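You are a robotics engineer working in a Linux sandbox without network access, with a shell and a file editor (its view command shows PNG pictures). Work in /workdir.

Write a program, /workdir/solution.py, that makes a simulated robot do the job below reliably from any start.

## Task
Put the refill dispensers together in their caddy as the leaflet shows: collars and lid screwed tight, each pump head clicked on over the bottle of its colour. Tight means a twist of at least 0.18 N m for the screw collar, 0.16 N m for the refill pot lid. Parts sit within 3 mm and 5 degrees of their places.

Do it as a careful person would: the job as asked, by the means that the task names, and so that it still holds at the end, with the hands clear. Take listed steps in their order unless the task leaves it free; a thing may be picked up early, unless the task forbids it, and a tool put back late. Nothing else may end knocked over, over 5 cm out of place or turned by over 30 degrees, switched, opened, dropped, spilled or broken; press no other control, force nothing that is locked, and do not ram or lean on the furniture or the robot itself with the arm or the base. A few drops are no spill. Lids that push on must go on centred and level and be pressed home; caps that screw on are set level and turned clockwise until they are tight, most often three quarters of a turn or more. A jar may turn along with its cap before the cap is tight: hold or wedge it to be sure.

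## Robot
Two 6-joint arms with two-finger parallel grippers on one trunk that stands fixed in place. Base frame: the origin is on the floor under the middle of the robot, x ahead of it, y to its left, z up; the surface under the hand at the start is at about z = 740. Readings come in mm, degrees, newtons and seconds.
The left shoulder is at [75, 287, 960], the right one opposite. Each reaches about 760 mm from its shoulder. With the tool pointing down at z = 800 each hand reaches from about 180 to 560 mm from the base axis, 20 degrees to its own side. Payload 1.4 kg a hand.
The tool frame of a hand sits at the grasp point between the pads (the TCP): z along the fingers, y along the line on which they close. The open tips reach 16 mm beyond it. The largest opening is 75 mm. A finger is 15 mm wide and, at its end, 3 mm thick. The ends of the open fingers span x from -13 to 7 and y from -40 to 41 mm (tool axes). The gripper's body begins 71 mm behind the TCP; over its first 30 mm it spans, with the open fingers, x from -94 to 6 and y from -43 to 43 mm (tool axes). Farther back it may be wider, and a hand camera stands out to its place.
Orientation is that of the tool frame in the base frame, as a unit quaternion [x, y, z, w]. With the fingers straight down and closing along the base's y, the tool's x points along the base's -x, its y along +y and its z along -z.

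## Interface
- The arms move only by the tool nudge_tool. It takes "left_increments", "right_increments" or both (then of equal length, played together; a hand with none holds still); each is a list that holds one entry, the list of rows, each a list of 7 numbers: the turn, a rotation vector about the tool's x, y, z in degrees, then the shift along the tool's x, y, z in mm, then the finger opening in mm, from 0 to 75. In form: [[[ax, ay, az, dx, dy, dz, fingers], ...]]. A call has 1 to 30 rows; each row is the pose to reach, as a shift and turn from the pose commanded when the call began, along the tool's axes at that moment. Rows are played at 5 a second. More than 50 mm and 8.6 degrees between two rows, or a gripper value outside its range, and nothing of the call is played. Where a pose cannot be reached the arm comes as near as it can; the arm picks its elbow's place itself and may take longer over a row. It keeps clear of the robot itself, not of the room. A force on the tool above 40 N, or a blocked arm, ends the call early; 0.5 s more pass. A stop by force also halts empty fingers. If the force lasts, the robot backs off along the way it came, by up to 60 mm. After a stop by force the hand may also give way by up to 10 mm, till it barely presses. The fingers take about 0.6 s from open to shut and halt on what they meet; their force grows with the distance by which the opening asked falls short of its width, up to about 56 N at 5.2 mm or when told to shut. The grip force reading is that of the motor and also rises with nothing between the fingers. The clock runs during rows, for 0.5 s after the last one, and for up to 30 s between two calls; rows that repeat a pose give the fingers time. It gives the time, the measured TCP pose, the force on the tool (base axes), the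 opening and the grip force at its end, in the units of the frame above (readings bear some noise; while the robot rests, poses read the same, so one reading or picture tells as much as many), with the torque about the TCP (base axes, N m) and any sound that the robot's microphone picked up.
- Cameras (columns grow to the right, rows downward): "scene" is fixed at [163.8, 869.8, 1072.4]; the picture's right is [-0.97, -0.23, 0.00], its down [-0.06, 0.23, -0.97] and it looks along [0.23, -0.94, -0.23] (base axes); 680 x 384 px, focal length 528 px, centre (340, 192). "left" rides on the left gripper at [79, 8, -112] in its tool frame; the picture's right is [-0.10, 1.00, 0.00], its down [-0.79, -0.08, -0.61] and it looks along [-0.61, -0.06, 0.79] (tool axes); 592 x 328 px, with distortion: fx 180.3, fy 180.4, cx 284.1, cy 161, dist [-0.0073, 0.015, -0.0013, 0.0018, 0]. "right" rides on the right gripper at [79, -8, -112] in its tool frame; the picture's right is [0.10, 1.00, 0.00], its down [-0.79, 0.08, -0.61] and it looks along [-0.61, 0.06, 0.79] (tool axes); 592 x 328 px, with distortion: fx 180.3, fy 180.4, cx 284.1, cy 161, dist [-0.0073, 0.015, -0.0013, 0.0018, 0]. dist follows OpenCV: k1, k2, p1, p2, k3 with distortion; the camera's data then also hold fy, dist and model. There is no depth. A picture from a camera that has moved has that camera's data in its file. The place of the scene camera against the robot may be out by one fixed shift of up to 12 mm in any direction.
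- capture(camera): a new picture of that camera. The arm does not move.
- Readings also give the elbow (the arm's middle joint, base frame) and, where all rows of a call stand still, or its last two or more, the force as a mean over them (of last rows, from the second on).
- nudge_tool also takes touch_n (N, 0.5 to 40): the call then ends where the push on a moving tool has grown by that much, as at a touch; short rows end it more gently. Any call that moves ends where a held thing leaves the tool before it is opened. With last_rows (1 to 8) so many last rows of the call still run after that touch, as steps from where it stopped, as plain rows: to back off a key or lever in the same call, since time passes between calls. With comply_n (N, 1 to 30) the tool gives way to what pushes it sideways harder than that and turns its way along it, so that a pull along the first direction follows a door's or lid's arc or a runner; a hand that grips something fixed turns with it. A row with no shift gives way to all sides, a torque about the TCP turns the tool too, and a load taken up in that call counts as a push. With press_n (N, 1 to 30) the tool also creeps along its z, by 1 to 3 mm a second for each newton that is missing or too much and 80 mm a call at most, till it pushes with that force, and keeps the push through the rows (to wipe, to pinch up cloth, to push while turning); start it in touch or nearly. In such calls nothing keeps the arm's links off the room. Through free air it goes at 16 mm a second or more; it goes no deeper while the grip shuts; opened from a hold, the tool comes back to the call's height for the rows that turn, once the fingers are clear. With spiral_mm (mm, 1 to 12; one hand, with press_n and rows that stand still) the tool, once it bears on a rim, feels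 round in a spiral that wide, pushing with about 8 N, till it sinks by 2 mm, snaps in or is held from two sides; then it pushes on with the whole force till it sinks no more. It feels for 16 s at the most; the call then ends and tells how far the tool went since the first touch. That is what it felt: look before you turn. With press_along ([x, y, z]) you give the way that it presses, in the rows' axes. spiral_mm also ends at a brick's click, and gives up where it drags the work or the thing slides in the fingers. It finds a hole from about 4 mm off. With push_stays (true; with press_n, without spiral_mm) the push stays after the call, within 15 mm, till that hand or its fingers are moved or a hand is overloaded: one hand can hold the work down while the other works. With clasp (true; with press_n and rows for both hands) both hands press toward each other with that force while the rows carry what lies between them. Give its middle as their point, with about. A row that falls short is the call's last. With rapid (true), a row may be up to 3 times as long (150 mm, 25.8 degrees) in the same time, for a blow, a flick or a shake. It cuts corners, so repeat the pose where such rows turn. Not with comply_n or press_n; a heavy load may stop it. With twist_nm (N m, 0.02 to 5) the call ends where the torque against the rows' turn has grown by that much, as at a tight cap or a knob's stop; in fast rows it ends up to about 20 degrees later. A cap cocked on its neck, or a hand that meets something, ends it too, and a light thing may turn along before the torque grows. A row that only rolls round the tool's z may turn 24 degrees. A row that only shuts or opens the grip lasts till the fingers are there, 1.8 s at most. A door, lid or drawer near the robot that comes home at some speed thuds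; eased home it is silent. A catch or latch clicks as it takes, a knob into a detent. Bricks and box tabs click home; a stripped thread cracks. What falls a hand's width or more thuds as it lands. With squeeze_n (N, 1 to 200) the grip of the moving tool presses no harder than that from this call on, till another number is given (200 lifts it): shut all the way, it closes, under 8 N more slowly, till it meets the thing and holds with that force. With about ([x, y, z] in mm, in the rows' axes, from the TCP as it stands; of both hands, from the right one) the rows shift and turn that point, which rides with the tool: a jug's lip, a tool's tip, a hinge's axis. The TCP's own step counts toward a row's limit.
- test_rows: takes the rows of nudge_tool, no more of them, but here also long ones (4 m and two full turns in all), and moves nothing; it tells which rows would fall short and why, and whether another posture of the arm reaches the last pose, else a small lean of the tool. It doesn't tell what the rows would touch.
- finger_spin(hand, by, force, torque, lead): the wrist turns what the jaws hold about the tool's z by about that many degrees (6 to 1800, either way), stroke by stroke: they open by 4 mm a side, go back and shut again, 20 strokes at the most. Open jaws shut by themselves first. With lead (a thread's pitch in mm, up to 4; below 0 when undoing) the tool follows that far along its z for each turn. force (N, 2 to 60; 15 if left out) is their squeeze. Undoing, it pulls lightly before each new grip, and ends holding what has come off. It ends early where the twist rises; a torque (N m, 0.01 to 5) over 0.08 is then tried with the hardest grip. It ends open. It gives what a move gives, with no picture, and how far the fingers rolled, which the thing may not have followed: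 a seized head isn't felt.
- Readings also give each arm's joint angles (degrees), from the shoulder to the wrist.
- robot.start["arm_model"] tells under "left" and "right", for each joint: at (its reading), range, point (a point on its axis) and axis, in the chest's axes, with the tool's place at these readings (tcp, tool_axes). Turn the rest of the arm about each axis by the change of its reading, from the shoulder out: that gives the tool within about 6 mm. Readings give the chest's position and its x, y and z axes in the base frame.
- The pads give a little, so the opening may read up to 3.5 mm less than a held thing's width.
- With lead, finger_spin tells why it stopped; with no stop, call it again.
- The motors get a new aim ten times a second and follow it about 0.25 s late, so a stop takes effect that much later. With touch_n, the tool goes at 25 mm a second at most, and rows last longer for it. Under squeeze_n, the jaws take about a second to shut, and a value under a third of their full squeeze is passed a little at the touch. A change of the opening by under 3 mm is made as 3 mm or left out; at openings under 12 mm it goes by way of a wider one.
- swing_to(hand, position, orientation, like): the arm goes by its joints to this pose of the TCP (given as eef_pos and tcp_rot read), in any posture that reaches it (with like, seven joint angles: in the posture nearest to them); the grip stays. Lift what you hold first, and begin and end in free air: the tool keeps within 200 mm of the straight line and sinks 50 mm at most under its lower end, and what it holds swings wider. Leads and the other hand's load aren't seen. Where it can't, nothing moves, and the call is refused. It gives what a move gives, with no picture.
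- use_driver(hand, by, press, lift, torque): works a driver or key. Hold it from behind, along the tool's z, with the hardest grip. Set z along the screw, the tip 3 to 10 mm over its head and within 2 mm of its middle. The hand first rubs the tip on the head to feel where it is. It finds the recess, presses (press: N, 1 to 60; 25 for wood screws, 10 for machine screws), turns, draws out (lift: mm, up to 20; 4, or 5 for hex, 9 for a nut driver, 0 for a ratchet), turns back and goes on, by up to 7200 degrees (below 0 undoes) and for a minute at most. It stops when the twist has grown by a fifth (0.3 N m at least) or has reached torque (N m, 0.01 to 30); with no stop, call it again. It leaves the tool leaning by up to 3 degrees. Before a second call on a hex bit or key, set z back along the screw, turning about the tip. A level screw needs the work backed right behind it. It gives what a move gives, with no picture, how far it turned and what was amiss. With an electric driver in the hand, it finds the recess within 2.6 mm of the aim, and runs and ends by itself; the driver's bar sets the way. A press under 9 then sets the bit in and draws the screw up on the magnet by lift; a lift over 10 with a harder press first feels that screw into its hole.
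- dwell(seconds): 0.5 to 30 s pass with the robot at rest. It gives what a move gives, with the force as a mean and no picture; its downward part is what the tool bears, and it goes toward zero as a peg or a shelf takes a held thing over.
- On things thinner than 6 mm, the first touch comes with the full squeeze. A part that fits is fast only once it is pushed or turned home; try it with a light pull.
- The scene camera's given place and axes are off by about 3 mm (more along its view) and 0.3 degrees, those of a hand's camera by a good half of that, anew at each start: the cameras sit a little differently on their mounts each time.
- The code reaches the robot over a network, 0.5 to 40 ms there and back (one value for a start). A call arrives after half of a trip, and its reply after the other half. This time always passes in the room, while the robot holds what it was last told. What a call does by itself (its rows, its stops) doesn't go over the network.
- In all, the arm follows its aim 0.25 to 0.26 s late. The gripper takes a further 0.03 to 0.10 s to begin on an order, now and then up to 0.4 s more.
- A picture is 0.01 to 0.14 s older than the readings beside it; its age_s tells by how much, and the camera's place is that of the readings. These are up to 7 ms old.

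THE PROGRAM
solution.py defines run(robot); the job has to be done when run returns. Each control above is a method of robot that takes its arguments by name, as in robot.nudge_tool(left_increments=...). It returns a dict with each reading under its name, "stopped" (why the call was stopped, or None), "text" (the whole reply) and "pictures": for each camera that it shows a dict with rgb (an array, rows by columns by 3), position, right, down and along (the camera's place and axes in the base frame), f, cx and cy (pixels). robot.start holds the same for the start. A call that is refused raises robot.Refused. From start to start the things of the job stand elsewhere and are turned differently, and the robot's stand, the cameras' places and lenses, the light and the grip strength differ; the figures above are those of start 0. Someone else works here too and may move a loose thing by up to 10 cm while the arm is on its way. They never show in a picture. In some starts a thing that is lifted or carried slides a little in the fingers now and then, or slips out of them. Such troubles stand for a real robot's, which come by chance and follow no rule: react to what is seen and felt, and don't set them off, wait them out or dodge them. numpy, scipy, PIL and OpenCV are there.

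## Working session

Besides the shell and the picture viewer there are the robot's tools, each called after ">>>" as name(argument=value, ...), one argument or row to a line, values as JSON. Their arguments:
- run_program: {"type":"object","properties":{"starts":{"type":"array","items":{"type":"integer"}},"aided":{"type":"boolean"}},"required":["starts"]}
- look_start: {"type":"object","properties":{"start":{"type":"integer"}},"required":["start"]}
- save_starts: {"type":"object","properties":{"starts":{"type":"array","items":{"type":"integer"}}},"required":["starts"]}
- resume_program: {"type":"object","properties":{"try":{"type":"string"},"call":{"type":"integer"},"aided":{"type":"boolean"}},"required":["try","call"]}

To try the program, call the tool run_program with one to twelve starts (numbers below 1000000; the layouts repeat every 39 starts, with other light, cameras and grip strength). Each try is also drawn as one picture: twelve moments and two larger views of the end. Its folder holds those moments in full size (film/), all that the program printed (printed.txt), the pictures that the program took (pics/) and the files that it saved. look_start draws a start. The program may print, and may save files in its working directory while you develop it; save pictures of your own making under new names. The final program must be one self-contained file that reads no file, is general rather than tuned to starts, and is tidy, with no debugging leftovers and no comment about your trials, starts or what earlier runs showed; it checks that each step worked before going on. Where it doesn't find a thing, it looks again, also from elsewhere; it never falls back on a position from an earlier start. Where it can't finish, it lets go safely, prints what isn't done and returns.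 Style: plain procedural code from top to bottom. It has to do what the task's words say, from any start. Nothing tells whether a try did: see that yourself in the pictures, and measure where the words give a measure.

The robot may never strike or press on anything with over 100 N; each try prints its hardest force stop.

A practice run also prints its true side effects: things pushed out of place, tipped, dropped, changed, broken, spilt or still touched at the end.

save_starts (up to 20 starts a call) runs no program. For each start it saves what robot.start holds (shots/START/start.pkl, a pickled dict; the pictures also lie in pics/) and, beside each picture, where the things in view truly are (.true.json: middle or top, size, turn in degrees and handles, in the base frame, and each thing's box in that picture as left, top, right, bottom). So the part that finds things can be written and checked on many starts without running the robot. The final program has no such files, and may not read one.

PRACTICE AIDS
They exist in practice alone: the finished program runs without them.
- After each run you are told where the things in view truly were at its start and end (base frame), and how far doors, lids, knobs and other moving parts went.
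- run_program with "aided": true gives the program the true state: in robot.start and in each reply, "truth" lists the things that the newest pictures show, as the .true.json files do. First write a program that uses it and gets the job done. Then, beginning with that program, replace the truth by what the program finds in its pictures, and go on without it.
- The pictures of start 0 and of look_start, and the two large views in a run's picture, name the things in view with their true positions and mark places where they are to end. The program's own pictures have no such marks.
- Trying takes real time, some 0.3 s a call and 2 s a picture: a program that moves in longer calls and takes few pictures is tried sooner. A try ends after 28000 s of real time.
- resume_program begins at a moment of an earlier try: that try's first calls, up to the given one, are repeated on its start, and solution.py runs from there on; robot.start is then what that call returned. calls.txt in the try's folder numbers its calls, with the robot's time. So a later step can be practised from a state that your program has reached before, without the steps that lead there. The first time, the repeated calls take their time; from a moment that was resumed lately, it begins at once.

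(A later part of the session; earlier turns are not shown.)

View /workdir/tmp/a.png

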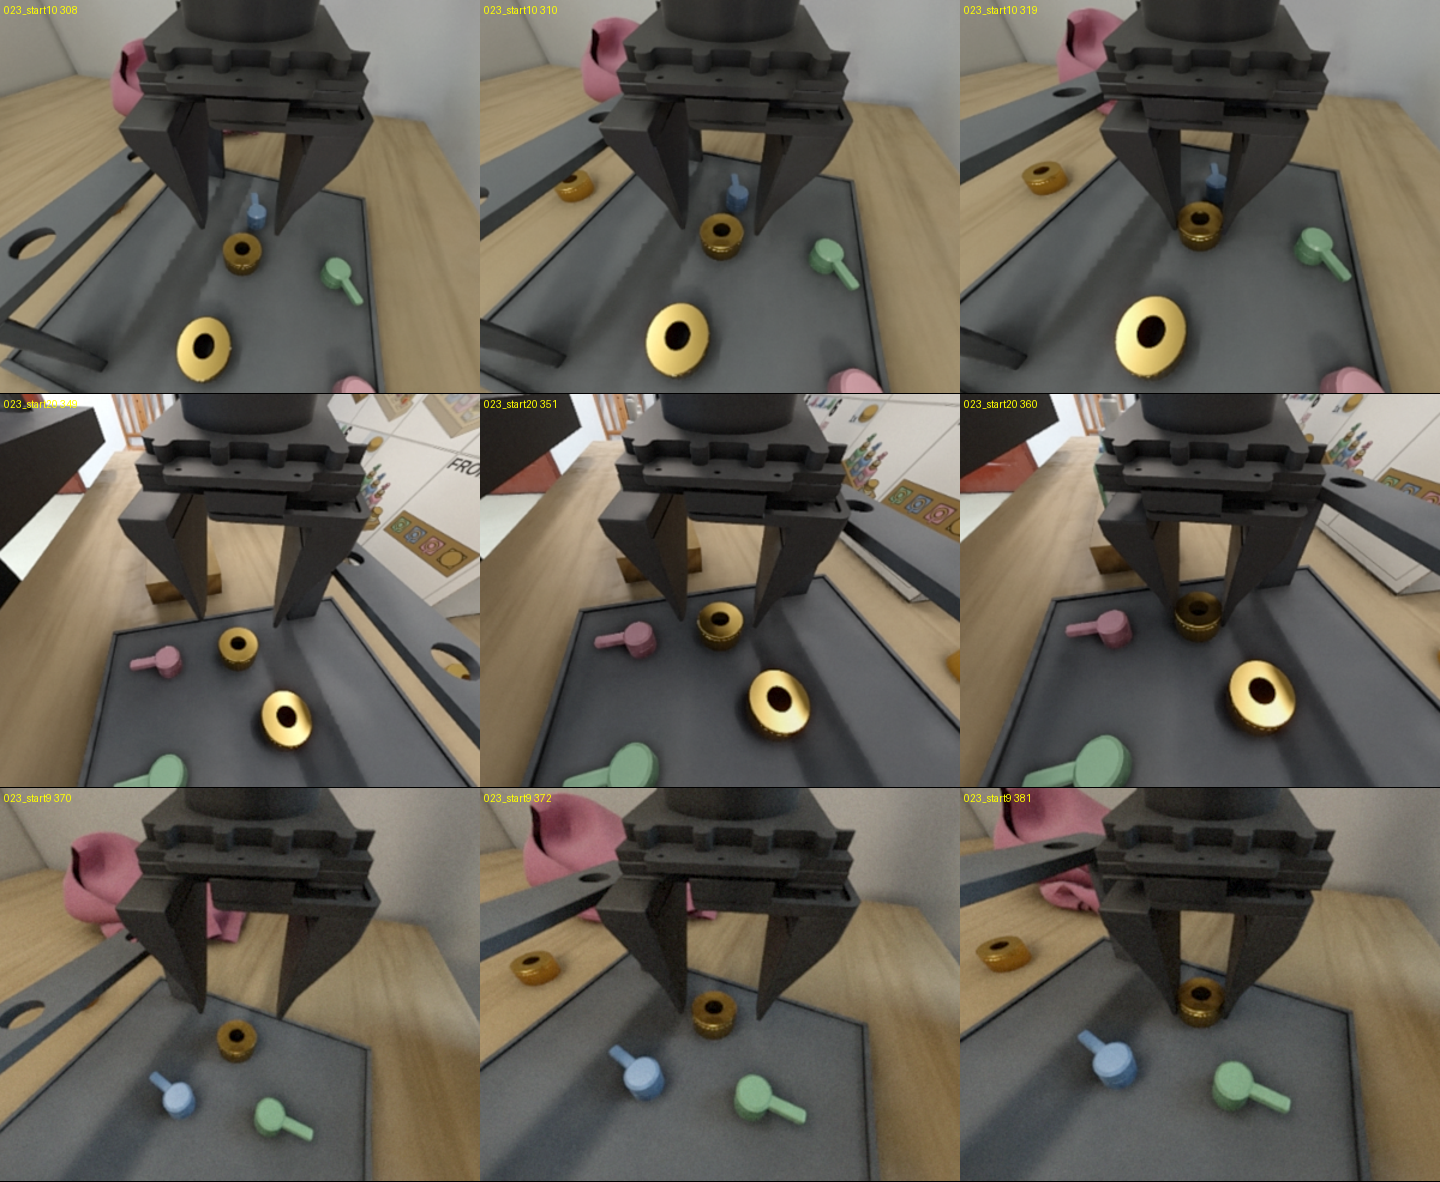

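```bash
cd /workdir && wc -l src/*.py && cat src/10_geometry.py src/20_shapes.py
```

```text
  191 src/10_geometry.py
  155 src/20_shapes.py
  168 src/30_vision.py
   31 src/35_colours.py
  148 src/40_motion.py
  129 src/50_calibration.py
  220 src/55_finding.py
  123 src/60_clear.py
  138 src/62_looking.py
  139 src/65_grips.py
  185 src/70_handling.py
   87 src/75_screwing.py
  187 src/80_job.py
 1901 total
"""Puts the refill dispensers together in their caddy.

Lengths are in mm and angles in degrees; poses are 4 x 4 matrices in the base frame.
"""
import functools
import itertools
from types import SimpleNamespace

import cv2
import numpy as np
from scipy.linalg import block_diag
from scipy.spatial.transform import Rotation

TABLE = 740.0
UP = np.array([0.0, 0.0, 1.0])
SIDE = {"left": 1.0, "right": -1.0}
JOINT_RANGE = np.array([[-148, 173], [-88, 118], [18, 175], [-88, 88], [2, 178], [-118, 118]], float)
TOOL_DOWN = np.diag([-1.0, 1.0, -1.0])
BACKLASH = np.array([0.12, 0.0, 0.0, 0.0, 0.05, 0.0])
FRICTION = np.array([0.14, 0.35, 0.17, 0.22, 0.22, 0.18])  # degrees by which a moving joint trails
STIFFNESS = np.array([1.35, 1.35, 1.35, 0.175, 0.175, 0.175])  # N m a degree
WRIST_TO_TCP = np.array([-44.0, 0.0, -166.3])

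S = SimpleNamespace()  # the robot, its readings and calibration, and what is known of the things


class Mishap(Exception):
    """A step has not gone as planned."""


def note(*words):
    pass


# ---------------------------------------------------------------- geometry and kinematics

def rot_x(a):
    c, s = np.cos(np.radians(a)), np.sin(np.radians(a))
    return np.array([[1, 0, 0], [0, c, -s], [0, s, c]])


def rot_y(a):
    c, s = np.cos(np.radians(a)), np.sin(np.radians(a))
    return np.array([[c, 0, s], [0, 1, 0], [-s, 0, c]])


def rot_z(a):
    c, s = np.cos(np.radians(a)), np.sin(np.radians(a))
    return np.array([[c, -s, 0], [s, c, 0], [0, 0, 1]])


def rot(vector):
    return cv2.Rodrigues(np.radians(np.asarray(vector, float)))[0]


def rot_vector(R):
    return Rotation.from_matrix(R).as_rotvec(degrees=True)


def pose(position, R=np.eye(3)):
    T = np.eye(4)
    T[:3, :3], T[:3, 3] = R, position
    return T


def inverse(T):
    return pose(-T[:3, 3] @ T[:3, :3], T[:3, :3].T)


def apply(T, points):
    return np.asarray(points, float) @ T[:3, :3].T + T[:3, 3]


def moved(T, step):
    """T shifted by step[:3] and turned about its own origin by step[3:], along the outer axes."""
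    return pose(T[:3, 3] + step[:3], rot(step[3:]) @ T[:3, :3])


def difference(A, B):
    """The step that takes B to A."""
    return np.r_[A[:3, 3] - B[:3, 3], rot_vector(A[:3, :3] @ B[:3, :3].T)]


def raised(T, height):
    return pose(T[:3, 3] + UP * height, T[:3, :3])


def turned(T, centre, vector):
    R = rot(vector)
    return pose(centre + R @ (T[:3, 3] - centre), R @ T[:3, :3])


def unit(v):
    return v / np.maximum(np.linalg.norm(v, axis=-1, keepdims=True), 1e-9)


def wrap(angle, period=360.0):
    return (angle + period / 2) % period - period / 2


def bearing(v):
    return np.degrees(np.arctan2(v[1], v[0]))


def heading(angle):
    return rot_z(angle)[:, 0]


def tilt_of(T):
    return np.degrees(np.arccos(np.clip(T[2, 2], -1, 1)))


def tool_axes(yaw, pitch=0.0, roll=0.0):
    """Fingers down with the camera behind them as seen along yaw; pitch swings them forward."""
    return rot_z(yaw) @ rot_y(-pitch) @ rot_x(roll) @ TOOL_DOWN


def shoulder(hand):
    return np.array([60.0, 300.0 * SIDE[hand], 960.0])


def arm_chain(hand, q):
    """The tool's pose, and a point on each joint's axis with the direction of that axis."""
    s = SIDE[hand]
    R1 = rot_z(-s * q[0])
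    R2 = R1 @ rot_y(q[1])
    R3 = R2 @ rot_y(q[2] - 90)
    R4 = R3 @ rot_y(q[3] - 90)
    R5 = R4 @ rot_x(s * (q[4] - 90))
    R6 = R5 @ rot_z(s * q[5])
    points = np.cumsum([shoulder(hand), R1 @ [20, 0, 0], R2 @ [0, 0, 264], R3 @ [245, 0, 60],
                        R4 @ [0, 0, -74], [0, 0, 0]], axis=0)
    axes = np.array([-s * UP, R1[:, 1], R1[:, 1], R1[:, 1], s * R4[:, 0], s * R5[:, 2]])
    return pose(points[5] + R6 @ WRIST_TO_TCP, R6 @ TOOL_DOWN), points, axes


def forward(hand, q):
    return arm_chain(hand, q)[0]


def jacobian(hand, q, point=None):
    """The step of the tool, or of a point that rides with it, for one degree of each joint."""
    T, points, axes = arm_chain(hand, q)
    lever = (T[:3, 3] if point is None else point) - points
    return np.vstack([np.radians(np.cross(axes, lever)).T, axes.T])


def joints_for(hand, T):
    """The joint angles for a tool pose, or None where it is too far away."""
    s = SIDE[hand]
    R6 = T[:3, :3] @ TOOL_DOWN
    wrist = T[:3, 3] - R6 @ WRIST_TO_TCP - shoulder(hand)
    azimuth = bearing(wrist)
    M = rot_z(-azimuth) @ R6
    pitch = np.arctan2(M[0, 2], M[2, 2])
    x = np.hypot(wrist[0], wrist[1]) - 20 + 74 * np.sin(pitch)
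    z = wrist[2] + 74 * np.cos(pitch)
    upper, fore = 264.0, np.hypot(245, 60)
    cosine = (x * x + z * z - upper ** 2 - fore ** 2) / (2 * upper * fore)
    if abs(cosine) > 1:
        return None
    bend = np.arccos(cosine)
    lift = np.arctan2(x, z) - np.arctan2(fore * np.sin(bend), upper + fore * cosine)
    elbow = bend + np.arctan2(60, 245)
    q = np.degrees([0, lift, elbow, pitch - lift - elbow + np.pi,
                    np.pi / 2 - s * np.arcsin(np.clip(M[1, 2], -1, 1)), s * np.arctan2(M[1, 0], M[1, 1])])
    q[0] = -s * azimuth
    return q


def sag(q):
    """How far the wrist gives way under the hand's weight."""
    return np.array([0, 0, 0, np.sin(np.radians(q[1:4].sum())), 0.35 * np.cos(np.radians(q[4])), 0])


def tool_at(hand, q):
    """Where the tool truly is at these joint readings."""
    return S.stand[hand] @ forward(hand, q + sag(q) + S.zero[hand]) @ S.flange[hand]


def joints_at(hand, T):
    """The joint readings at which the tool truly is at this pose, or None."""
    q = joints_for(hand, inverse(S.stand[hand]) @ T @ inverse(S.flange[hand]))
    return None if q is None else q - S.zero[hand] - sag(q - S.zero[hand])


def joint_room(q):
    """How many degrees the joint nearest to its end has left."""
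    return -90.0 if q is None else min((q - JOINT_RANGE[:, 0]).min(), (JOINT_RANGE[:, 1] - q).min())


# ---------------------------------------------------------------- shapes

def box(x, y, z0, z1, cx=0.0, cy=0.0):
    return False, np.array([cx - x, cy - y, z0], float), np.array([cx + x, cy + y, z1], float)


def drum(radius, z0, z1):
    return True, np.array([-radius, -radius, z0], float), np.array([radius, radius, z1], float)


POCKETS = (-93.0, -31.0, 31.0, 93.0)
POCKET_HALF = 20.55
POCKET_FLOOR = 8.0
CADDY_TOP = 30.0
BOARD_TOP = 8.0
RACK_Y = 65.0
RACK_HOLES = (-70.0, 0.0, 70.0)

# Each thing's origin is the middle of its foot. The caddy's logo and a head's nozzle face -y.
SOLIDS = {
    "caddy": [box(128, 38, 0, CADDY_TOP)],
    "bottle": [box(20, 20, 0, 80), drum(11.2, 80, 94)],
    "pot": [box(20, 20, 0, 45), drum(18, 45, 56)],
    "lid": [drum(21.7, 0, 16)],
    "collar": [drum(15, 0, 17)],
    "head": [drum(9, 0, 18), box(3, 9, 11.5, 16, cy=-17)],
    "insert": [drum(2, 0, 62), drum(6.5, 62, 80), drum(11.2, 80, 81), drum(6, 81, 96.5), drum(3, 96.5, 108.5)],
    "tray": [box(110, 100, 0, 8)],
    "board": [box(115, 110, 0, 8)],
    "rack": [box(100, 13, 84, 90), box(3, 13, 0, 84, cx=-97), box(3, 13, 0, 84, cx=97)],
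    "leaflet": [box(212, 100, low, low + 60, cy=100 + 0.35 * low) for low in range(0, 300, 60)],
    "wall": [box(600, 50, 0, 600, cy=50)],
    "cloth": [drum(30, 0, 60)],
    "shelf": [box(160, 440, 810, 885)],
}


@functools.lru_cache(None)
def extent(kind):
    """The middle and half size of the box round a kind of thing."""
    low, high = (pick([solid[i] for solid in SOLIDS[kind]], 0) for pick, i in ((np.min, 1), (np.max, 2)))
    return (low + high) / 2, (high - low) / 2


def edge_rows(points, along, first, second, radius, crease):
    """Edge samples: core point, direction, the two faces' normals, rounding, and whether the fold shows."""
    count = len(points)
    columns = [np.broadcast_to(v, (count, 3)) for v in (points, along, first, second)]
    return np.c_[np.hstack(columns), np.full(count, radius), np.full(count, crease)]


def spaced(a, b, gap):
    a, b = np.array(a, float), np.array(b, float)
    count = max(int(np.linalg.norm(b - a) / gap), 2)
    return a + np.linspace(0.1, 0.9, count)[:, None] * (b - a), unit(b - a)


def ring(radius, z, gap, face=1, wall=1, rounding=0.0, crease=True):
    """A round rim between a face that looks up or down and a wall that looks out or in."""
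    out = np.array([heading(a) for a in np.linspace(0, 360, int(2 * np.pi * radius / gap), endpoint=False)])
    core = (radius - wall * rounding) * out + (z - face * rounding) * UP
    return edge_rows(core, np.cross(UP, out), face * UP, wall * out, rounding, crease)


def flanks(radius, z0, z1, gap):
    points, along = spaced((0, 0, z0), (0, 0, z1), gap)
    return np.vstack([edge_rows(points, along, 0.0, 0.0, side * radius, False) for side in (-1, 1)])


def frame(x, y, z, gap, cx=0.0, cy=0.0, face=1, wall=1, rounding=0.0, crease=True):
    """A square rim, as ring gives a round one."""
    rows = []
    for turn, reach, half in ((0, x, y), (90, y, x), (180, x, y), (270, y, x)):
        out, across = heading(turn), heading(turn + 90) * (half - rounding)
        middle = [cx, cy, z - face * rounding] + out * (reach - wall * rounding)
        rows.append(edge_rows(*spaced(middle - across, middle + across, gap), face * UP, wall * out, rounding, crease))
    return np.vstack(rows)


def jar(shoulder_z, top, neck, mouth, label, foot=1.8, rounding=5):
    rows = [frame(20, 20, shoulder_z, 4, rounding=rounding, crease=False),
            frame(20, 20, foot, 3, face=-1, rounding=rounding, crease=False),
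            ring(neck, top, 3, crease=False), ring(mouth, top, 2.5, wall=-1), flanks(neck, shoulder_z + 1, top - 1, 3)]
    half, low, high = label
    for turn in range(0, 360, 90):
        out, across = heading(turn), heading(turn + 90)
        corner = (20 - rounding) * (out + across)
        rows.append(edge_rows(*spaced(corner + UP * foot, corner + UP * shoulder_z, 4), out, across, rounding, False))
        corners = [20 * out + a * across + z * UP for a, z in ((-half, low), (half, low), (half, high), (-half, high))]
        rows += [edge_rows(*spaced(corners[i - 1], corners[i], 3.5), out, out, 0.0, True) for i in range(4)]
    return np.vstack(rows)


def cap(radius, top, rounding, bore, gap):
    return np.vstack([ring(radius, top, gap, rounding=rounding, crease=False), flanks(radius, 1, top - 1, gap),
                      ring(radius, 0, gap, face=-1, crease=False), ring(bore, 0, 0.6 * gap, face=-1, wall=-1)])


EDGES = {
    "caddy": np.vstack([frame(POCKET_HALF, POCKET_HALF, CADDY_TOP, 6, cx, wall=-1) for cx in POCKETS]
                       + [frame(128, 38, CADDY_TOP, 9)]),
    "tray": frame(110, 100, BOARD_TOP, 12, crease=False),
    "board": frame(115, 110, BOARD_TOP, 12, crease=False),
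    "bottle": jar(79, 94, 11.1, 7.7, (15.45, 40.1, 62.1)),
    "pot": jar(45.3, 56, 17.8, 14.25, (15.5, 24.5, 41)),
    "lid": cap(21.7, 16, 0.5, 18.7, 3),
    "collar": np.vstack([cap(15, 17, 0.3, 12, 2.5), ring(6.25, 17, 1.5, wall=-1)]),
    "head": np.vstack([cap(9, 18, 2.5, 3.2, 1.8), frame(3, 8.5, 11.5, 1.6, cy=-17.5, face=-1, crease=False),
                       frame(3, 8.5, 16, 1.6, cy=-17.5, crease=False)]),
    "insert": np.vstack([flanks(2, 0, 58, 7), flanks(6.5, 62, 80, 3), flanks(6, 81, 96.5, 2.5), flanks(2.9, 96.5, 108.5, 2.5),
                         ring(2, 0, 0.5, face=-1, crease=False), ring(6.5, 62, 1.5, face=-1, rounding=1, crease=False),
                         ring(11.25, 80, 2.5, face=-1, crease=False), ring(11.25, 81, 2.5, crease=False),
                         ring(6, 96.5, 2, crease=False), ring(2.9, 108.5, 1.5, rounding=0.5, crease=False)]),
}
# By what share blur and shine may make a thing look larger or smaller than it is.
SWELL = {"bottle": 0.015, "pot": 0.015, "lid": 0.02, "collar": 0.03, "head": 0.04, "insert": 0.02, "caddy": 0.002}


def outline(kind, eye):
    """Points and directions of the edges that a thing shows to an eye, all in the thing's frame."""
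    core, along, first, second, rest = np.split(EDGES[kind], [3, 6, 9, 12], axis=1)
    ray = unit(eye - core)
    facing = np.array([(first * ray).sum(1), (second * ray).sum(1)])
    aside, middle = unit(np.cross(along, ray)), first + second
    aside *= np.where((aside * middle).sum(1) < 0, -1, 1)[:, None]
    both = facing.min(0) > 0.12
    points = core + rest[:, :1] * np.where(both[:, None], unit(middle), aside)
    shown = np.where(both, rest[:, 1] > 0, (facing.max(0) > 0.12) | ~middle.any(1))
    return points, along, shown & ~is_hidden(eye, points, kind, -1.5)


def is_hidden(eye, points, kind, grow):
    """Which points a thing, grown by a margin, hides from the eye; all in the thing's frame."""
    ray = points - eye
    ray = np.where(np.abs(ray) < 1e-9, 1e-9, ray)
    hidden = np.zeros(len(points), bool)
    for is_round, low, high in SOLIDS[kind]:
        t0, t1 = (low - grow - eye) / ray, (high + grow - eye) / ray
        near, far = np.minimum(t0, t1).max(1), np.maximum(t0, t1).min(1)
        if is_round:
            a, b = (ray[:, :2] ** 2).sum(1), ray[:, :2] @ eye[:2]
            root = np.sqrt(np.maximum(b * b - a * (eye[:2] @ eye[:2] - (high[0] + grow) ** 2), 0))
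            near, far = np.maximum(near, (-b - root) / a), np.minimum(far, (-b + root) / a)
        hidden |= (near < far) & (near < 1) & (far > 0)
    return hidden


def finger_corners(side, opening):
    """Two convex pieces of a finger in the tool frame: its tip and its root."""
    def level(z, front, thick):
        return [(x, side * (opening / 2 + t), z) for x, t in ((7, 0), (7, thick), (front, 0), (front, 3))]
    return (np.array(level(16, -6, 3) + level(-20, -42, 11)),
            np.array(level(-20, -42, 11) + level(-48, -74, 19) + level(-62, -94, 24) + level(-70, -94, 24)))
```

```bash
cd /workdir && cat src/30_vision.py src/35_colours.py
```

```text
# ---------------------------------------------------------------- pictures

def mount_of(hand):
    s = SIDE[hand]
    right, along = unit(np.array([-0.0975 * s, 0.9952, 0])), unit(np.array([-0.6094, -0.0599 * s, 0.7906]))
    down = unit(np.cross(along, right))
    return pose([79.0, 7.7 * s, -112.3], np.c_[np.cross(down, along), down, along])


MOUNT = {hand: mount_of(hand) for hand in SIDE}


def camera_pose(view):
    return tool_at(view.hand, view.q) @ MOUNT[view.hand]


def project(lens, camera, points):
    """The pixels of points for a camera at that pose; what lies behind it lands outside the picture."""
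    local = (points - camera[:3, 3]) @ camera[:3, :3]
    depth = np.maximum(local[..., 2], 1.0)
    x, y = local[..., 0] / depth, local[..., 1] / depth
    r2 = np.minimum(x * x + y * y, 5.0)
    k1, k2, p1, p2 = lens["dist"][:4]
    gain = 1 + r2 * (k1 + k2 * r2)
    u = x * gain + 2 * p1 * x * y + p2 * (r2 + 2 * x * x)
    v = y * gain + 2 * p2 * x * y + p1 * (r2 + 2 * y * y)
    return np.stack([lens["f"] * u + lens["cx"], lens["fy"] * v + lens["cy"]], -1) - 0.5


def free_of_gripper(hand, lens, opening):
    """The part of a hand's picture that its own gripper leaves free."""
    mask = np.full(lens["rgb"].shape[:2], 255, np.uint8)
    s, half = SIDE[hand], opening / 2
    pieces = [*finger_corners(1, opening), *finger_corners(-1, opening),
              np.array(list(itertools.product((-90, 4), (-44, 44), (-72, -100)))),
              np.array(list(itertools.product((-75, -14), (-32, 32), (-100, -150)))),
              np.array(list(itertools.product((-26, 5), (s * (half - 31), s * (half + 20)), (-59, -72))))]
    for corners in pieces:
        pixels = project(lens, MOUNT[hand], corners)
        cv2.fillConvexPoly(mask, cv2.convexHull(np.round(pixels).astype(np.int32)), 0)
    return mask


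def make_view(hand, lens, q, opening):
    bare = free_of_gripper(hand, lens, opening)
    view = SimpleNamespace(hand=hand, lens=lens, q=q, image=lens["rgb"].astype(np.float32), masks=None, vivid=None,
                           bare=bare, free=cv2.erode(bare, np.ones((7, 7), np.uint8), borderValue=0))
    view.camera = camera_pose(view)
    return view


def vivid(view):
    """The picture with colour and shade stressed, in which a coloured thing stands out even in shadow."""
    if view.vivid is None:
        light = np.log(view.image + 30)
        shade = light.mean(2, keepdims=True)
        view.vivid = np.dstack([190 * (light - shade), 110 * shade])
    return view.vivid


def sample(image, pixels, method=cv2.INTER_LINEAR):
    grid = pixels.astype(np.float32).reshape(-1, pixels.shape[-2], 2)
    values = cv2.remap(image, grid, None, method)
    return values.reshape(pixels.shape[:-1] + image.shape[2:])


def top_view(view, z, xs, ys):
    """The picture laid on a level plane, rows along x and columns along y, and where it is valid."""
    grid = np.stack(np.broadcast_arrays(xs[:, None], ys[None, :], float(z)), -1)
    pixels = project(view.lens, view.camera, grid)
    steep = unit(view.camera[:3, 3] - grid)[..., 2] > 0.3
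    return sample(view.image, pixels), (sample(view.free, pixels) == 255) & steep


def visible_edges(view, thing, T, others):
    """Edge samples of a thing at pose T that the view shows: local points, pixels and normals."""
    eye = view.camera[:3, 3]
    local, directions, shown = outline(thing.kind, apply(inverse(T), eye))
    points = apply(T, local)
    pixels = project(view.lens, view.camera, points)
    along = unit(project(view.lens, view.camera, points + directions @ T[:3, :3].T) - pixels)
    seen = shown & (sample(view.bare if thing.kind == "head" else view.free, pixels) == 255)
    for other in others:
        into = inverse(other.T)
        seen &= ~is_hidden(apply(into, eye), apply(into, points), other.kind, other.halo)
    return local[seen], pixels[seen], np.c_[-along[seen, 1], along[seen, 0]]


def nearest_edges(image, pixels, normals, reach):
    """How far along each normal the picture has an edge, and how strong it is."""
    steps = np.arange(-reach - 1, reach + 1.01, 0.5)
    across = pixels[:, None] + steps[None, :, None] * normals[:, None]
    along = np.c_[normals[:, 1], -normals[:, 0]][:, None]
    profile = sum(sample(image, across + k * along, cv2.INTER_CUBIC) for k in (-1, 0, 1)) / 3
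    slope = np.linalg.norm(profile[:, 3:] - profile[:, :-3], axis=2)
    places = (steps[3:] + steps[:-3]) / 2
    is_peak = (slope[:, 1:-1] >= slope[:, :-2]) & (slope[:, 1:-1] > slope[:, 2:])
    merit = is_peak * np.sqrt(slope[:, 1:-1]) * np.exp(-0.5 * (places[1:-1] / (0.8 * reach)) ** 2)
    row, k = np.arange(len(pixels)), merit.argmax(1) + 1
    a, b, c = slope[row, k - 1], slope[row, k], slope[row, k + 1]
    offset = places[k] + 0.5 * np.clip(0.5 * (a - c) / np.minimum(a - 2 * b + c, -1e-6), -0.5, 0.5)
    return offset, b * (merit.max(1) > 0)


def fit_edges(thing, T, views, spread, reaches=(3, 2, 2), others=(), swell=1e-4, about=None):
    """Moves pose T till the thing's edges lie on those of the views.

    spread limits the shifts and turns, which are those of the frame named about where there is one;
    swell limits the share by which blur may make the thing look larger or smaller.
    """
    prior, middle, size, freedoms = T, extent(thing.kind)[0], 0.0, np.eye(7)
    if about is not None:
        freedoms = block_diag(about[:3, :3], about[:3, :3], 1)
        freedoms[:3, 3:6] = np.radians(np.cross(about[:3, :3].T, (T - about)[:3, 3])).T
    stiffness = np.linalg.inv(freedoms @ np.diag(np.r_[spread, swell] ** 2) @ freedoms.T)
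    for reach in reaches:
        slopes, misses, weights = [np.zeros((0, 7))], [np.zeros(0)], [np.zeros(0)]
        for view in views:
            points, pixels, normals = visible_edges(view, thing, T, others)
            if len(points):
                points = points + size * (points - middle)
                pixels = project(view.lens, view.camera, apply(T, points))
                offset, strength = nearest_edges(vivid(view) if thing.kind == "head" else view.image, pixels, normals, reach)
                nudged = [apply(moved(T, 0.01 * e), points) for e in np.eye(6)] + [apply(T, points + 0.01 * (points - middle))]
                slopes.append(100 * ((project(view.lens, view.camera, np.array(nudged)) - pixels) * normals).sum(2).T)
                misses.append(offset)
                weights.append(np.clip(strength / 22, 0, 1) ** 2)
        A, miss, weight = np.vstack(slopes), np.concatenate(misses), np.concatenate(weights)
        step, pull = np.zeros(7), stiffness @ np.r_[difference(prior, T), -size]
        for scale in (reach / 2, reach / 3, reach / 5, reach / 5):
            w = weight / (1 + ((miss - A @ step) / scale) ** 2) / 0.5 ** 2
            information = A.T @ (A * w[:, None])
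            step = np.linalg.solve(information + stiffness, A.T @ (w * miss) + pull)
        T, size = moved(T, step[:6]), size + step[6]
    agree = (np.abs(miss - A @ step) < 0.8) * np.sqrt(weight)
    return SimpleNamespace(T=T, size=size, information=information[:6, :6], count=len(miss),
                           match=agree.sum() / max(len(miss), 1))


def caddy_guesses(view):
    """Level poses at which the view shows something like the row of dark pockets, best first."""
    step = 2.5
    xs, ys = np.arange(130, 720, step), np.arange(-400, 480, step)
    image, valid = top_view(view, TABLE + CADDY_TOP, xs, ys)
    wooden = cv2.blur((image[..., 0] > 1.2 * image[..., 2]).astype(np.float32), (3, 3)) > 0.8
    light = cv2.GaussianBlur(np.log(image.mean(2) + 8), (0, 0), 1.0)
    slope = np.stack(np.gradient(light), -1)
    slope *= (cv2.erode((valid & wooden).astype(np.uint8), np.ones((3, 3), np.uint8))
              / (np.linalg.norm(slope, axis=2) + 0.06))[..., None]
    rims = np.vstack([frame(POCKET_HALF, POCKET_HALF, 0, 2.5, cx) for cx in POCKETS])
    guesses = []
    for yaw in range(0, 180, 4):
        R = rot_z(yaw)
        cells = np.round(rims[:, :3] @ R.T / step).astype(int) + 48
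        outward = rims[:, 9:12] @ R.T
        score = 0
        for axis in range(2):
            kernel = np.zeros((97, 97), np.float32)
            np.add.at(kernel, (cells[:, 0], cells[:, 1]), outward[:, axis] / len(rims))
            score = score + cv2.filter2D(slope[..., axis], -1, kernel, borderType=cv2.BORDER_CONSTANT)
        for _ in range(3):
            i, j = np.unravel_index(score.argmax(), score.shape)
            guesses.append((score[i, j], pose([xs[i], ys[j], TABLE], R)))
            score[max(i - 10, 0):i + 11, max(j - 10, 0):j + 11] = 0
    guesses.sort(key=lambda guess: -guess[0])
    return guesses[:6]


# ---------------------------------------------------------------- colours

def tints(image):
    """Red against green, blue against green, and brightness, on a logarithmic scale."""
    light = np.log(image + 4.0)
    return np.stack([light[..., 0] - light[..., 1], light[..., 2] - light[..., 1], light[..., 1]], -1)


def learn_wood(views):
    """Notes the tint of the table in each camera; all colours are told against it."""
    for hand in SIDE:
        tops = [top_view(view, TABLE, np.arange(260, 560, 8.0), np.arange(-450, 450, 8.0)) for view in views if view.hand == hand]
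        pixels = tints(np.vstack([image[valid] for image, valid in tops]))
        warmth = pixels[:, 0] - pixels[:, 1]
        S.wood[hand] = np.median(pixels[np.abs(warmth - np.percentile(warmth, 60)) < 0.15], 0)


def colours(view):
    """A mask of the picture for each colour."""
    if view.masks is None:
        red, blue, light = np.moveaxis(tints(cv2.GaussianBlur(view.image, (0, 0), 0.7)) - S.wood[view.hand], -1, 0)
        neutral = (np.abs(red + 0.16) < 0.11) & (np.abs(blue - 0.31) < 0.14)
        masks = {"green": (red < -0.26) & (blue < 0.24) & (red + 0.4 * blue < -0.22),
                 "blue": (blue - red > 0.68) & (red < -0.24) & (blue > 0.36),
                 "pink": (red > 0.04) & (blue > 0.2),
                 "gold": (red > -0.24) & ((blue < -0.26) | (red + 0.3 * blue < -0.065) & (blue < 0.02 + 0.14 * (light > 0.3))),
                 "wood": (np.abs(red) < 0.12) & (np.abs(blue + 0.03) < 0.21),
                 "grey": neutral & (light < -0.15), "white": neutral & (light >= -0.15)}
        masks["gold"] = cv2.morphologyEx(masks["gold"].astype(np.uint8), cv2.MORPH_OPEN, np.ones((3, 3), np.uint8)) > 0
        view.masks = {name: mask & (light > -2.3) & (view.free > 0) for name, mask in masks.items()}
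    return view.masks
```

```bash
cd /workdir && cat src/40_motion.py src/50_calibration.py
```

```text
# ---------------------------------------------------------------- moving

def read_pose(reply, hand):
    return pose(reply[hand + "_eef_pos"], Rotation.from_quat(reply[hand + "_tcp_rot"]).as_matrix())


def take(reply):
    """Keeps a reply's readings, and follows on which side of its backlash each joint lies."""
    S.reading = reply
    for hand in SIDE:
        q = np.delete(reply[hand + "_joint angles"], 2)
        J = jacobian(hand, q)
        weighted = J.T * [0.15, 0.15, 0.15, 0.6, 0.6, 0.6]
        q = q + np.linalg.solve(weighted @ J + np.eye(6), weighted @ difference(read_pose(reply, hand), forward(hand, q)))
        S.slack[hand] = np.clip(S.slack[hand] - (q - S.q.get(hand, q)), -BACKLASH, BACKLASH)
        S.q[hand] = q
    return reply


def tool(hand):
    return tool_at(hand, S.q[hand] + S.slack[hand])


def aim(hand):
    return tool_at(hand, S.aim[hand])


def width(hand):
    return S.reading[hand + "_width"]


def filled(hand, joints, shift=46.0, turn=8.2):
    """The joints from the aim on, with rows put in where a step is longer than this."""
    rows = [S.aim[hand]]
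    for q in joints:
        step = difference(forward(hand, q), forward(hand, rows[-1]))
        count = int(max(np.linalg.norm(step[:3]) / shift, np.linalg.norm(step[3:]) / turn)) + 1
        rows += list(np.linspace(rows[-1], q, count + 1)[1:])
    return rows[1:]


def play(hand, joints, opening=None, **options):
    """Runs the arm through a list of joint readings; tells whether a twist that was asked for stopped it."""
    if opening is not None:
        S.opening[hand] = float(opening)
    joints = filled(hand, joints)
    for first in range(0, len(joints), 30):
        back = inverse(forward(hand, S.aim[hand]))
        steps = [back @ forward(hand, q) for q in joints[first:first + 30]]
        rows = [[*rot_vector(D[:3, :3]).tolist(), *D[:3, 3].tolist(), S.opening[hand]] for D in steps]
        reply = take(S.robot.nudge_tool(**{hand + "_increments": [rows]}, **options))
        S.aim[hand] = joints[first:first + 30][-1]
        stopped = reply["stopped"] or "out of reach" in reply["text"] and "out of reach"
        if stopped:
            S.aim[hand] = S.q[hand]
        if S.holding[hand] and width(hand) < 3:
            raise Mishap("it has slipped out of the fingers")
        if stopped and "twist_nm" not in options:
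            raise Mishap(f"the arm has stopped: {stopped}")
        if stopped:
            return True
    return False


def eased(count):
    """Shares of a way that begins and ends gently."""
    t = np.arange(1, count + 1) / count
    return t - 0.7 * np.sin(2 * np.pi * t) / (2 * np.pi)


def straight(hand, A, B, pace=30.0):
    """The joints along a straight way at up to pace mm a row, or None where it leaves the reach."""
    step = difference(B, A)
    count = int(np.ceil(1.7 * max(np.linalg.norm(step[:3]) / pace, np.linalg.norm(step[3:]) / 7.0, 0.1)))
    joints = [joints_at(hand, moved(A, share * step)) for share in eased(count)]
    return joints if min(map(joint_room, joints)) > 0 else None


def sweep(hand, a, b):
    """The joints from a to b, each turning evenly."""
    poses = [forward(hand, a + share * (b - a)) for share in np.linspace(0, 1, 7)]
    steps = np.array([difference(B, A) for A, B in zip(poses, poses[1:])])
    rows = max(np.linalg.norm(steps[:, :3], axis=1).max() / 44, np.linalg.norm(steps[:, 3:], axis=1).max() / 8, 0.1)
    return [a + share * (b - a) for share in eased(int(np.ceil(1.7 * 6 * rows)))]


def go(hand, T, opening=None, pace=30.0, **options):
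    joints = straight(hand, aim(hand), T, pace)
    if joints is None:
        raise Mishap("a pose is out of reach")
    return play(hand, joints + joints[-1:], opening, **options)


def set_fingers(hand, opening, **options):
    return play(hand, [S.aim[hand]] * 2, opening, **options)


def look(hand):
    lens = S.robot.capture(camera=hand)["pictures"][hand]
    return make_view(hand, lens, S.q[hand] + S.slack[hand], width(hand))


def begin(robot):
    S.robot, S.q, S.wood, S.things, S.working = robot, {}, {}, [], None
    S.slack = {hand: np.zeros(6) for hand in SIDE}
    S.load = {hand: np.zeros(6) for hand in SIDE}
    S.zero = {hand: np.zeros(6) for hand in SIDE}
    S.stand = {hand: np.eye(4) for hand in SIDE}
    S.flange = {hand: np.eye(4) for hand in SIDE}
    S.holding = {hand: None for hand in SIDE}
    take(robot.start)
    S.aim = dict(S.q)
    S.opening = {hand: 75.0 for hand in SIDE}


def torques(hand, q, force, point, twist=0.0):
    """The joints' torques for a force at a point of the tool and a twist about the vertical."""
    J = jacobian(hand, q + S.zero[hand], apply(forward(hand, q + S.zero[hand]), point))
    return np.degrees(J[:3].T @ force) / 1000 + J[5] * twist


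def creep(hand, T, pace=4.0, force=np.zeros(3), point=np.zeros(3), **options):
    """A slow straight move from where the tool is, with friction and load made up for; may end in a push."""
    way = straight(hand, tool(hand), T, pace)
    if way is None:
        raise Mishap("a pose is out of reach")
    extra = FRICTION * np.tanh((way[-1] - S.q[hand] - S.slack[hand]) / 0.12) + S.load[hand]
    extra += BACKLASH * np.tanh((way[-1] - S.q[hand] - S.slack[hand]) / 0.12)
    push = torques(hand, way[-1], force, point) / STIFFNESS
    ramp = eased(int(np.linalg.norm(force) / 3) + 1)
    return play(hand, [q + extra for q in way] + [way[-1] + extra + share * push for share in ramp], **options)


def settle(hand, T, tolerance=0.7, point=np.zeros(3), tries=6):
    """Creeps till a point that rides with the tool lies where pose T puts it; gives the miss."""
    for attempt in range(tries + 1):
        miss = np.linalg.norm((apply(tool(hand), point) - apply(T, point)) * [1, 1, 0.5])
        if miss < tolerance or attempt == tries:
            return miss
        creep(hand, T)


def shift(hand, vector, pace=30.0, **options):
    """Moves the aim, and with it the tool, by a vector."""
    T = aim(hand)
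    return go(hand, pose(T[:3, 3] + vector, T[:3, :3]), pace=pace, **options)


# ---------------------------------------------------------------- calibration

def polar_pose(hand, azimuth, radius, z, pitch=0.0, yaw=0.0):
    """A tool pose given about the hand's own shoulder, with angles counted outward."""
    azimuth, yaw = SIDE[hand] * azimuth, SIDE[hand] * yaw
    place = shoulder(hand) + radius * heading(azimuth)
    return pose([place[0], place[1], z], tool_axes(azimuth + yaw, pitch))


def swing(hand, T, opening=None):
    joints = sweep(hand, S.aim[hand], joints_at(hand, T))
    return play(hand, joints + joints[-1:] * 2, opening)


def parking_pose(hand):
    return polar_pose(hand, 10, 260, 1000)


def park(hand):
    swing(hand, parking_pose(hand))


def vantage(hand, target, distance, yaw=0.0, pitch=0.0, roll=0.0, lowest=900.0):
    """A pose in reach from which the hand's camera shows the target clear of the fingers."""
    outward = bearing(target - shoulder(hand))
    R = tool_axes(outward + yaw, pitch, roll)
    place = target - R @ (MOUNT[hand][:3, 3] + distance * np.array([-0.33, 0.0, 0.94]))
    place[2] = max(place[2], lowest)
    for back in sorted(range(-200, 300, 10), key=abs):
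        T = pose(place - back * heading(outward), R)
        if joint_room(joints_at(hand, T)) > 5 and T[0, 3] > 215:
            return T
    return None


def sight_caddy(view, guesses):
    """The caddy as one view shows it, starting from these poses, or None."""
    caddy = SimpleNamespace(kind="caddy")
    spread = [20, 20, 15, 4, 4, 6]
    fits = [fit_edges(caddy, T, [view], spread, (6, 4, 3, 2, 2)) for T in guesses]
    best = max(fits, key=lambda fit: fit.match * (fit.count > 70))
    fits = [best] + [fit_edges(caddy, best.T @ pose([shift, 0, 0]), [view], spread, (4, 3, 2, 2)) for shift in (-62, 62)]
    best = max(fits, key=lambda fit: fit.match * (fit.count > 70))
    best.view, best.camera = view, view.camera
    return best if best.match > 0.8 and best.count > 70 else None


def set_errors(x):
    """Sets the arms' model from a list of errors: the trunk's, then each arm's seat, joints and camera."""
    chest = pose([0, 0, 960])
    trunk = chest @ moved(np.eye(4), x[:6]) @ inverse(chest)
    for hand, (seat, zero, mount) in zip(SIDE, x[6:42].reshape(2, 3, 6)):
        S.stand[hand] = trunk @ moved(pose(shoulder(hand)), seat) @ pose(-shoulder(hand))
        S.zero[hand] = zero
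        S.flange[hand] = moved(MOUNT[hand], mount) @ inverse(MOUNT[hand])


def calibrate(sightings):
    """Fits the arms' errors so that all sightings show one caddy that stands level on the table."""
    first = sightings[0].T
    level = pose([first[0, 3], first[1, 3], TABLE], rot_z(bearing(first[:, 0])))
    arm = [2, 2, 2, 0.3, 0.3, 0.01] + [1.2, 1.2, 1.2, 2.5, 2.5, 3] + [1, 1, 1, 0.15, 0.15, 0.15]
    stiffness = 1 / np.array([8, 6, 4, 0.5, 1.0, 0.8] + arm + arm + [100, 100, 30]) ** 2
    noise = np.diag([0.4, 0.4, 0.3, 0.06, 0.06, 0.06]) ** 2
    scales = [np.linalg.cholesky(np.linalg.inv(np.linalg.inv(s.information) + noise)).T for s in sightings]
    seen = [s.T if s.T[:3, 0] @ level[:3, 0] > 0 else s.T @ pose([0, 0, 0], rot_z(180)) for s in sightings]

    def misses(x):
        set_errors(x)
        caddy = moved(level, np.array([x[42], x[43], 0, 0, 0, x[44]]))
        return np.concatenate([scale @ difference(s.camera @ inverse(camera_pose(s.view)) @ caddy, T)
                               for s, scale, T in zip(sightings, scales, seen)])

    x = np.zeros(len(stiffness))
    for scale in (100, 30, 10, 5, 3, 2, 2):
        miss = misses(x)
        if scale > 4:
            J = np.array([misses(x + 0.001 * e) - miss for e in np.eye(len(x))]).T / 0.001
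        weight = np.repeat(1 / (1 + (miss.reshape(-1, 6) ** 2).mean(1) / scale ** 2), 6)
        x -= np.linalg.solve(J.T @ (J * weight[:, None]) + np.diag(stiffness), J.T @ (weight * miss) + stiffness * x)
    miss = misses(x).reshape(-1, 6)
    S.errors = x
    return moved(level, np.array([x[42], x[43], 0, 0, 0, x[44]])), np.sqrt((miss ** 2).mean(1))


def survey(hand):
    """Pictures of the hand's half of the table."""
    views = []
    for azimuth, radius, pitch in ((25, 300, 10), (15, 440, 20), (-12, 450, 20), (-15, 330, 15), (-42, 340, 15),
                                   (-40, 250, 0), (0, 230, 0)):
        swing(hand, polar_pose(hand, azimuth, radius, 960, pitch))
        views.append(look(hand))
    return views


def study_caddy(hand, T):
    """Sightings of the caddy from postures that differ in every joint."""
    views, sightings = [], []
    for distance, yaw, pitch, roll in ((250, 0, 10, 0), (240, -60, 5, 20), (270, -25, 30, -20),
                                       (300, 0, 40, 0), (270, 25, 30, 20), (240, 60, 5, -20)):
        spot = vantage(hand, T[:3, 3] + UP * CADDY_TOP, distance, yaw, pitch, roll, lowest=920)
        if spot is not None:
            swing(hand, spot)
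            views.append(look(hand))
            sighting = sight_caddy(views[-1], [T] + [guess for _, guess in caddy_guesses(views[-1])[:2]])
            sightings += [sighting] if sighting else []
    return views, sightings


def learn_the_arms():
    """Looks over the table and calibrates both arms on the caddy; gives the views and the caddy's pose."""
    views = []
    for hand in SIDE:
        park(hand)
    for hand in SIDE:
        views += survey(hand)
        park(hand)
    sightings = [sight_caddy(view, [guess for _, guess in caddy_guesses(view)[:3]]) for view in views]
    sightings = sorted(filter(None, sightings), key=lambda s: -s.match * min(s.count, 150))
    for hand in SIDE:
        T, _ = calibrate(sightings)
        more_views, more_sightings = study_caddy(hand, T)
        views, sightings = views + more_views, sightings + more_sightings
        park(hand)
    T, misses = calibrate(sightings)
    note("calibration", [s.view.hand[0] for s in sightings], misses)
    for view in views:
        view.camera = camera_pose(view)
    return views, T
```

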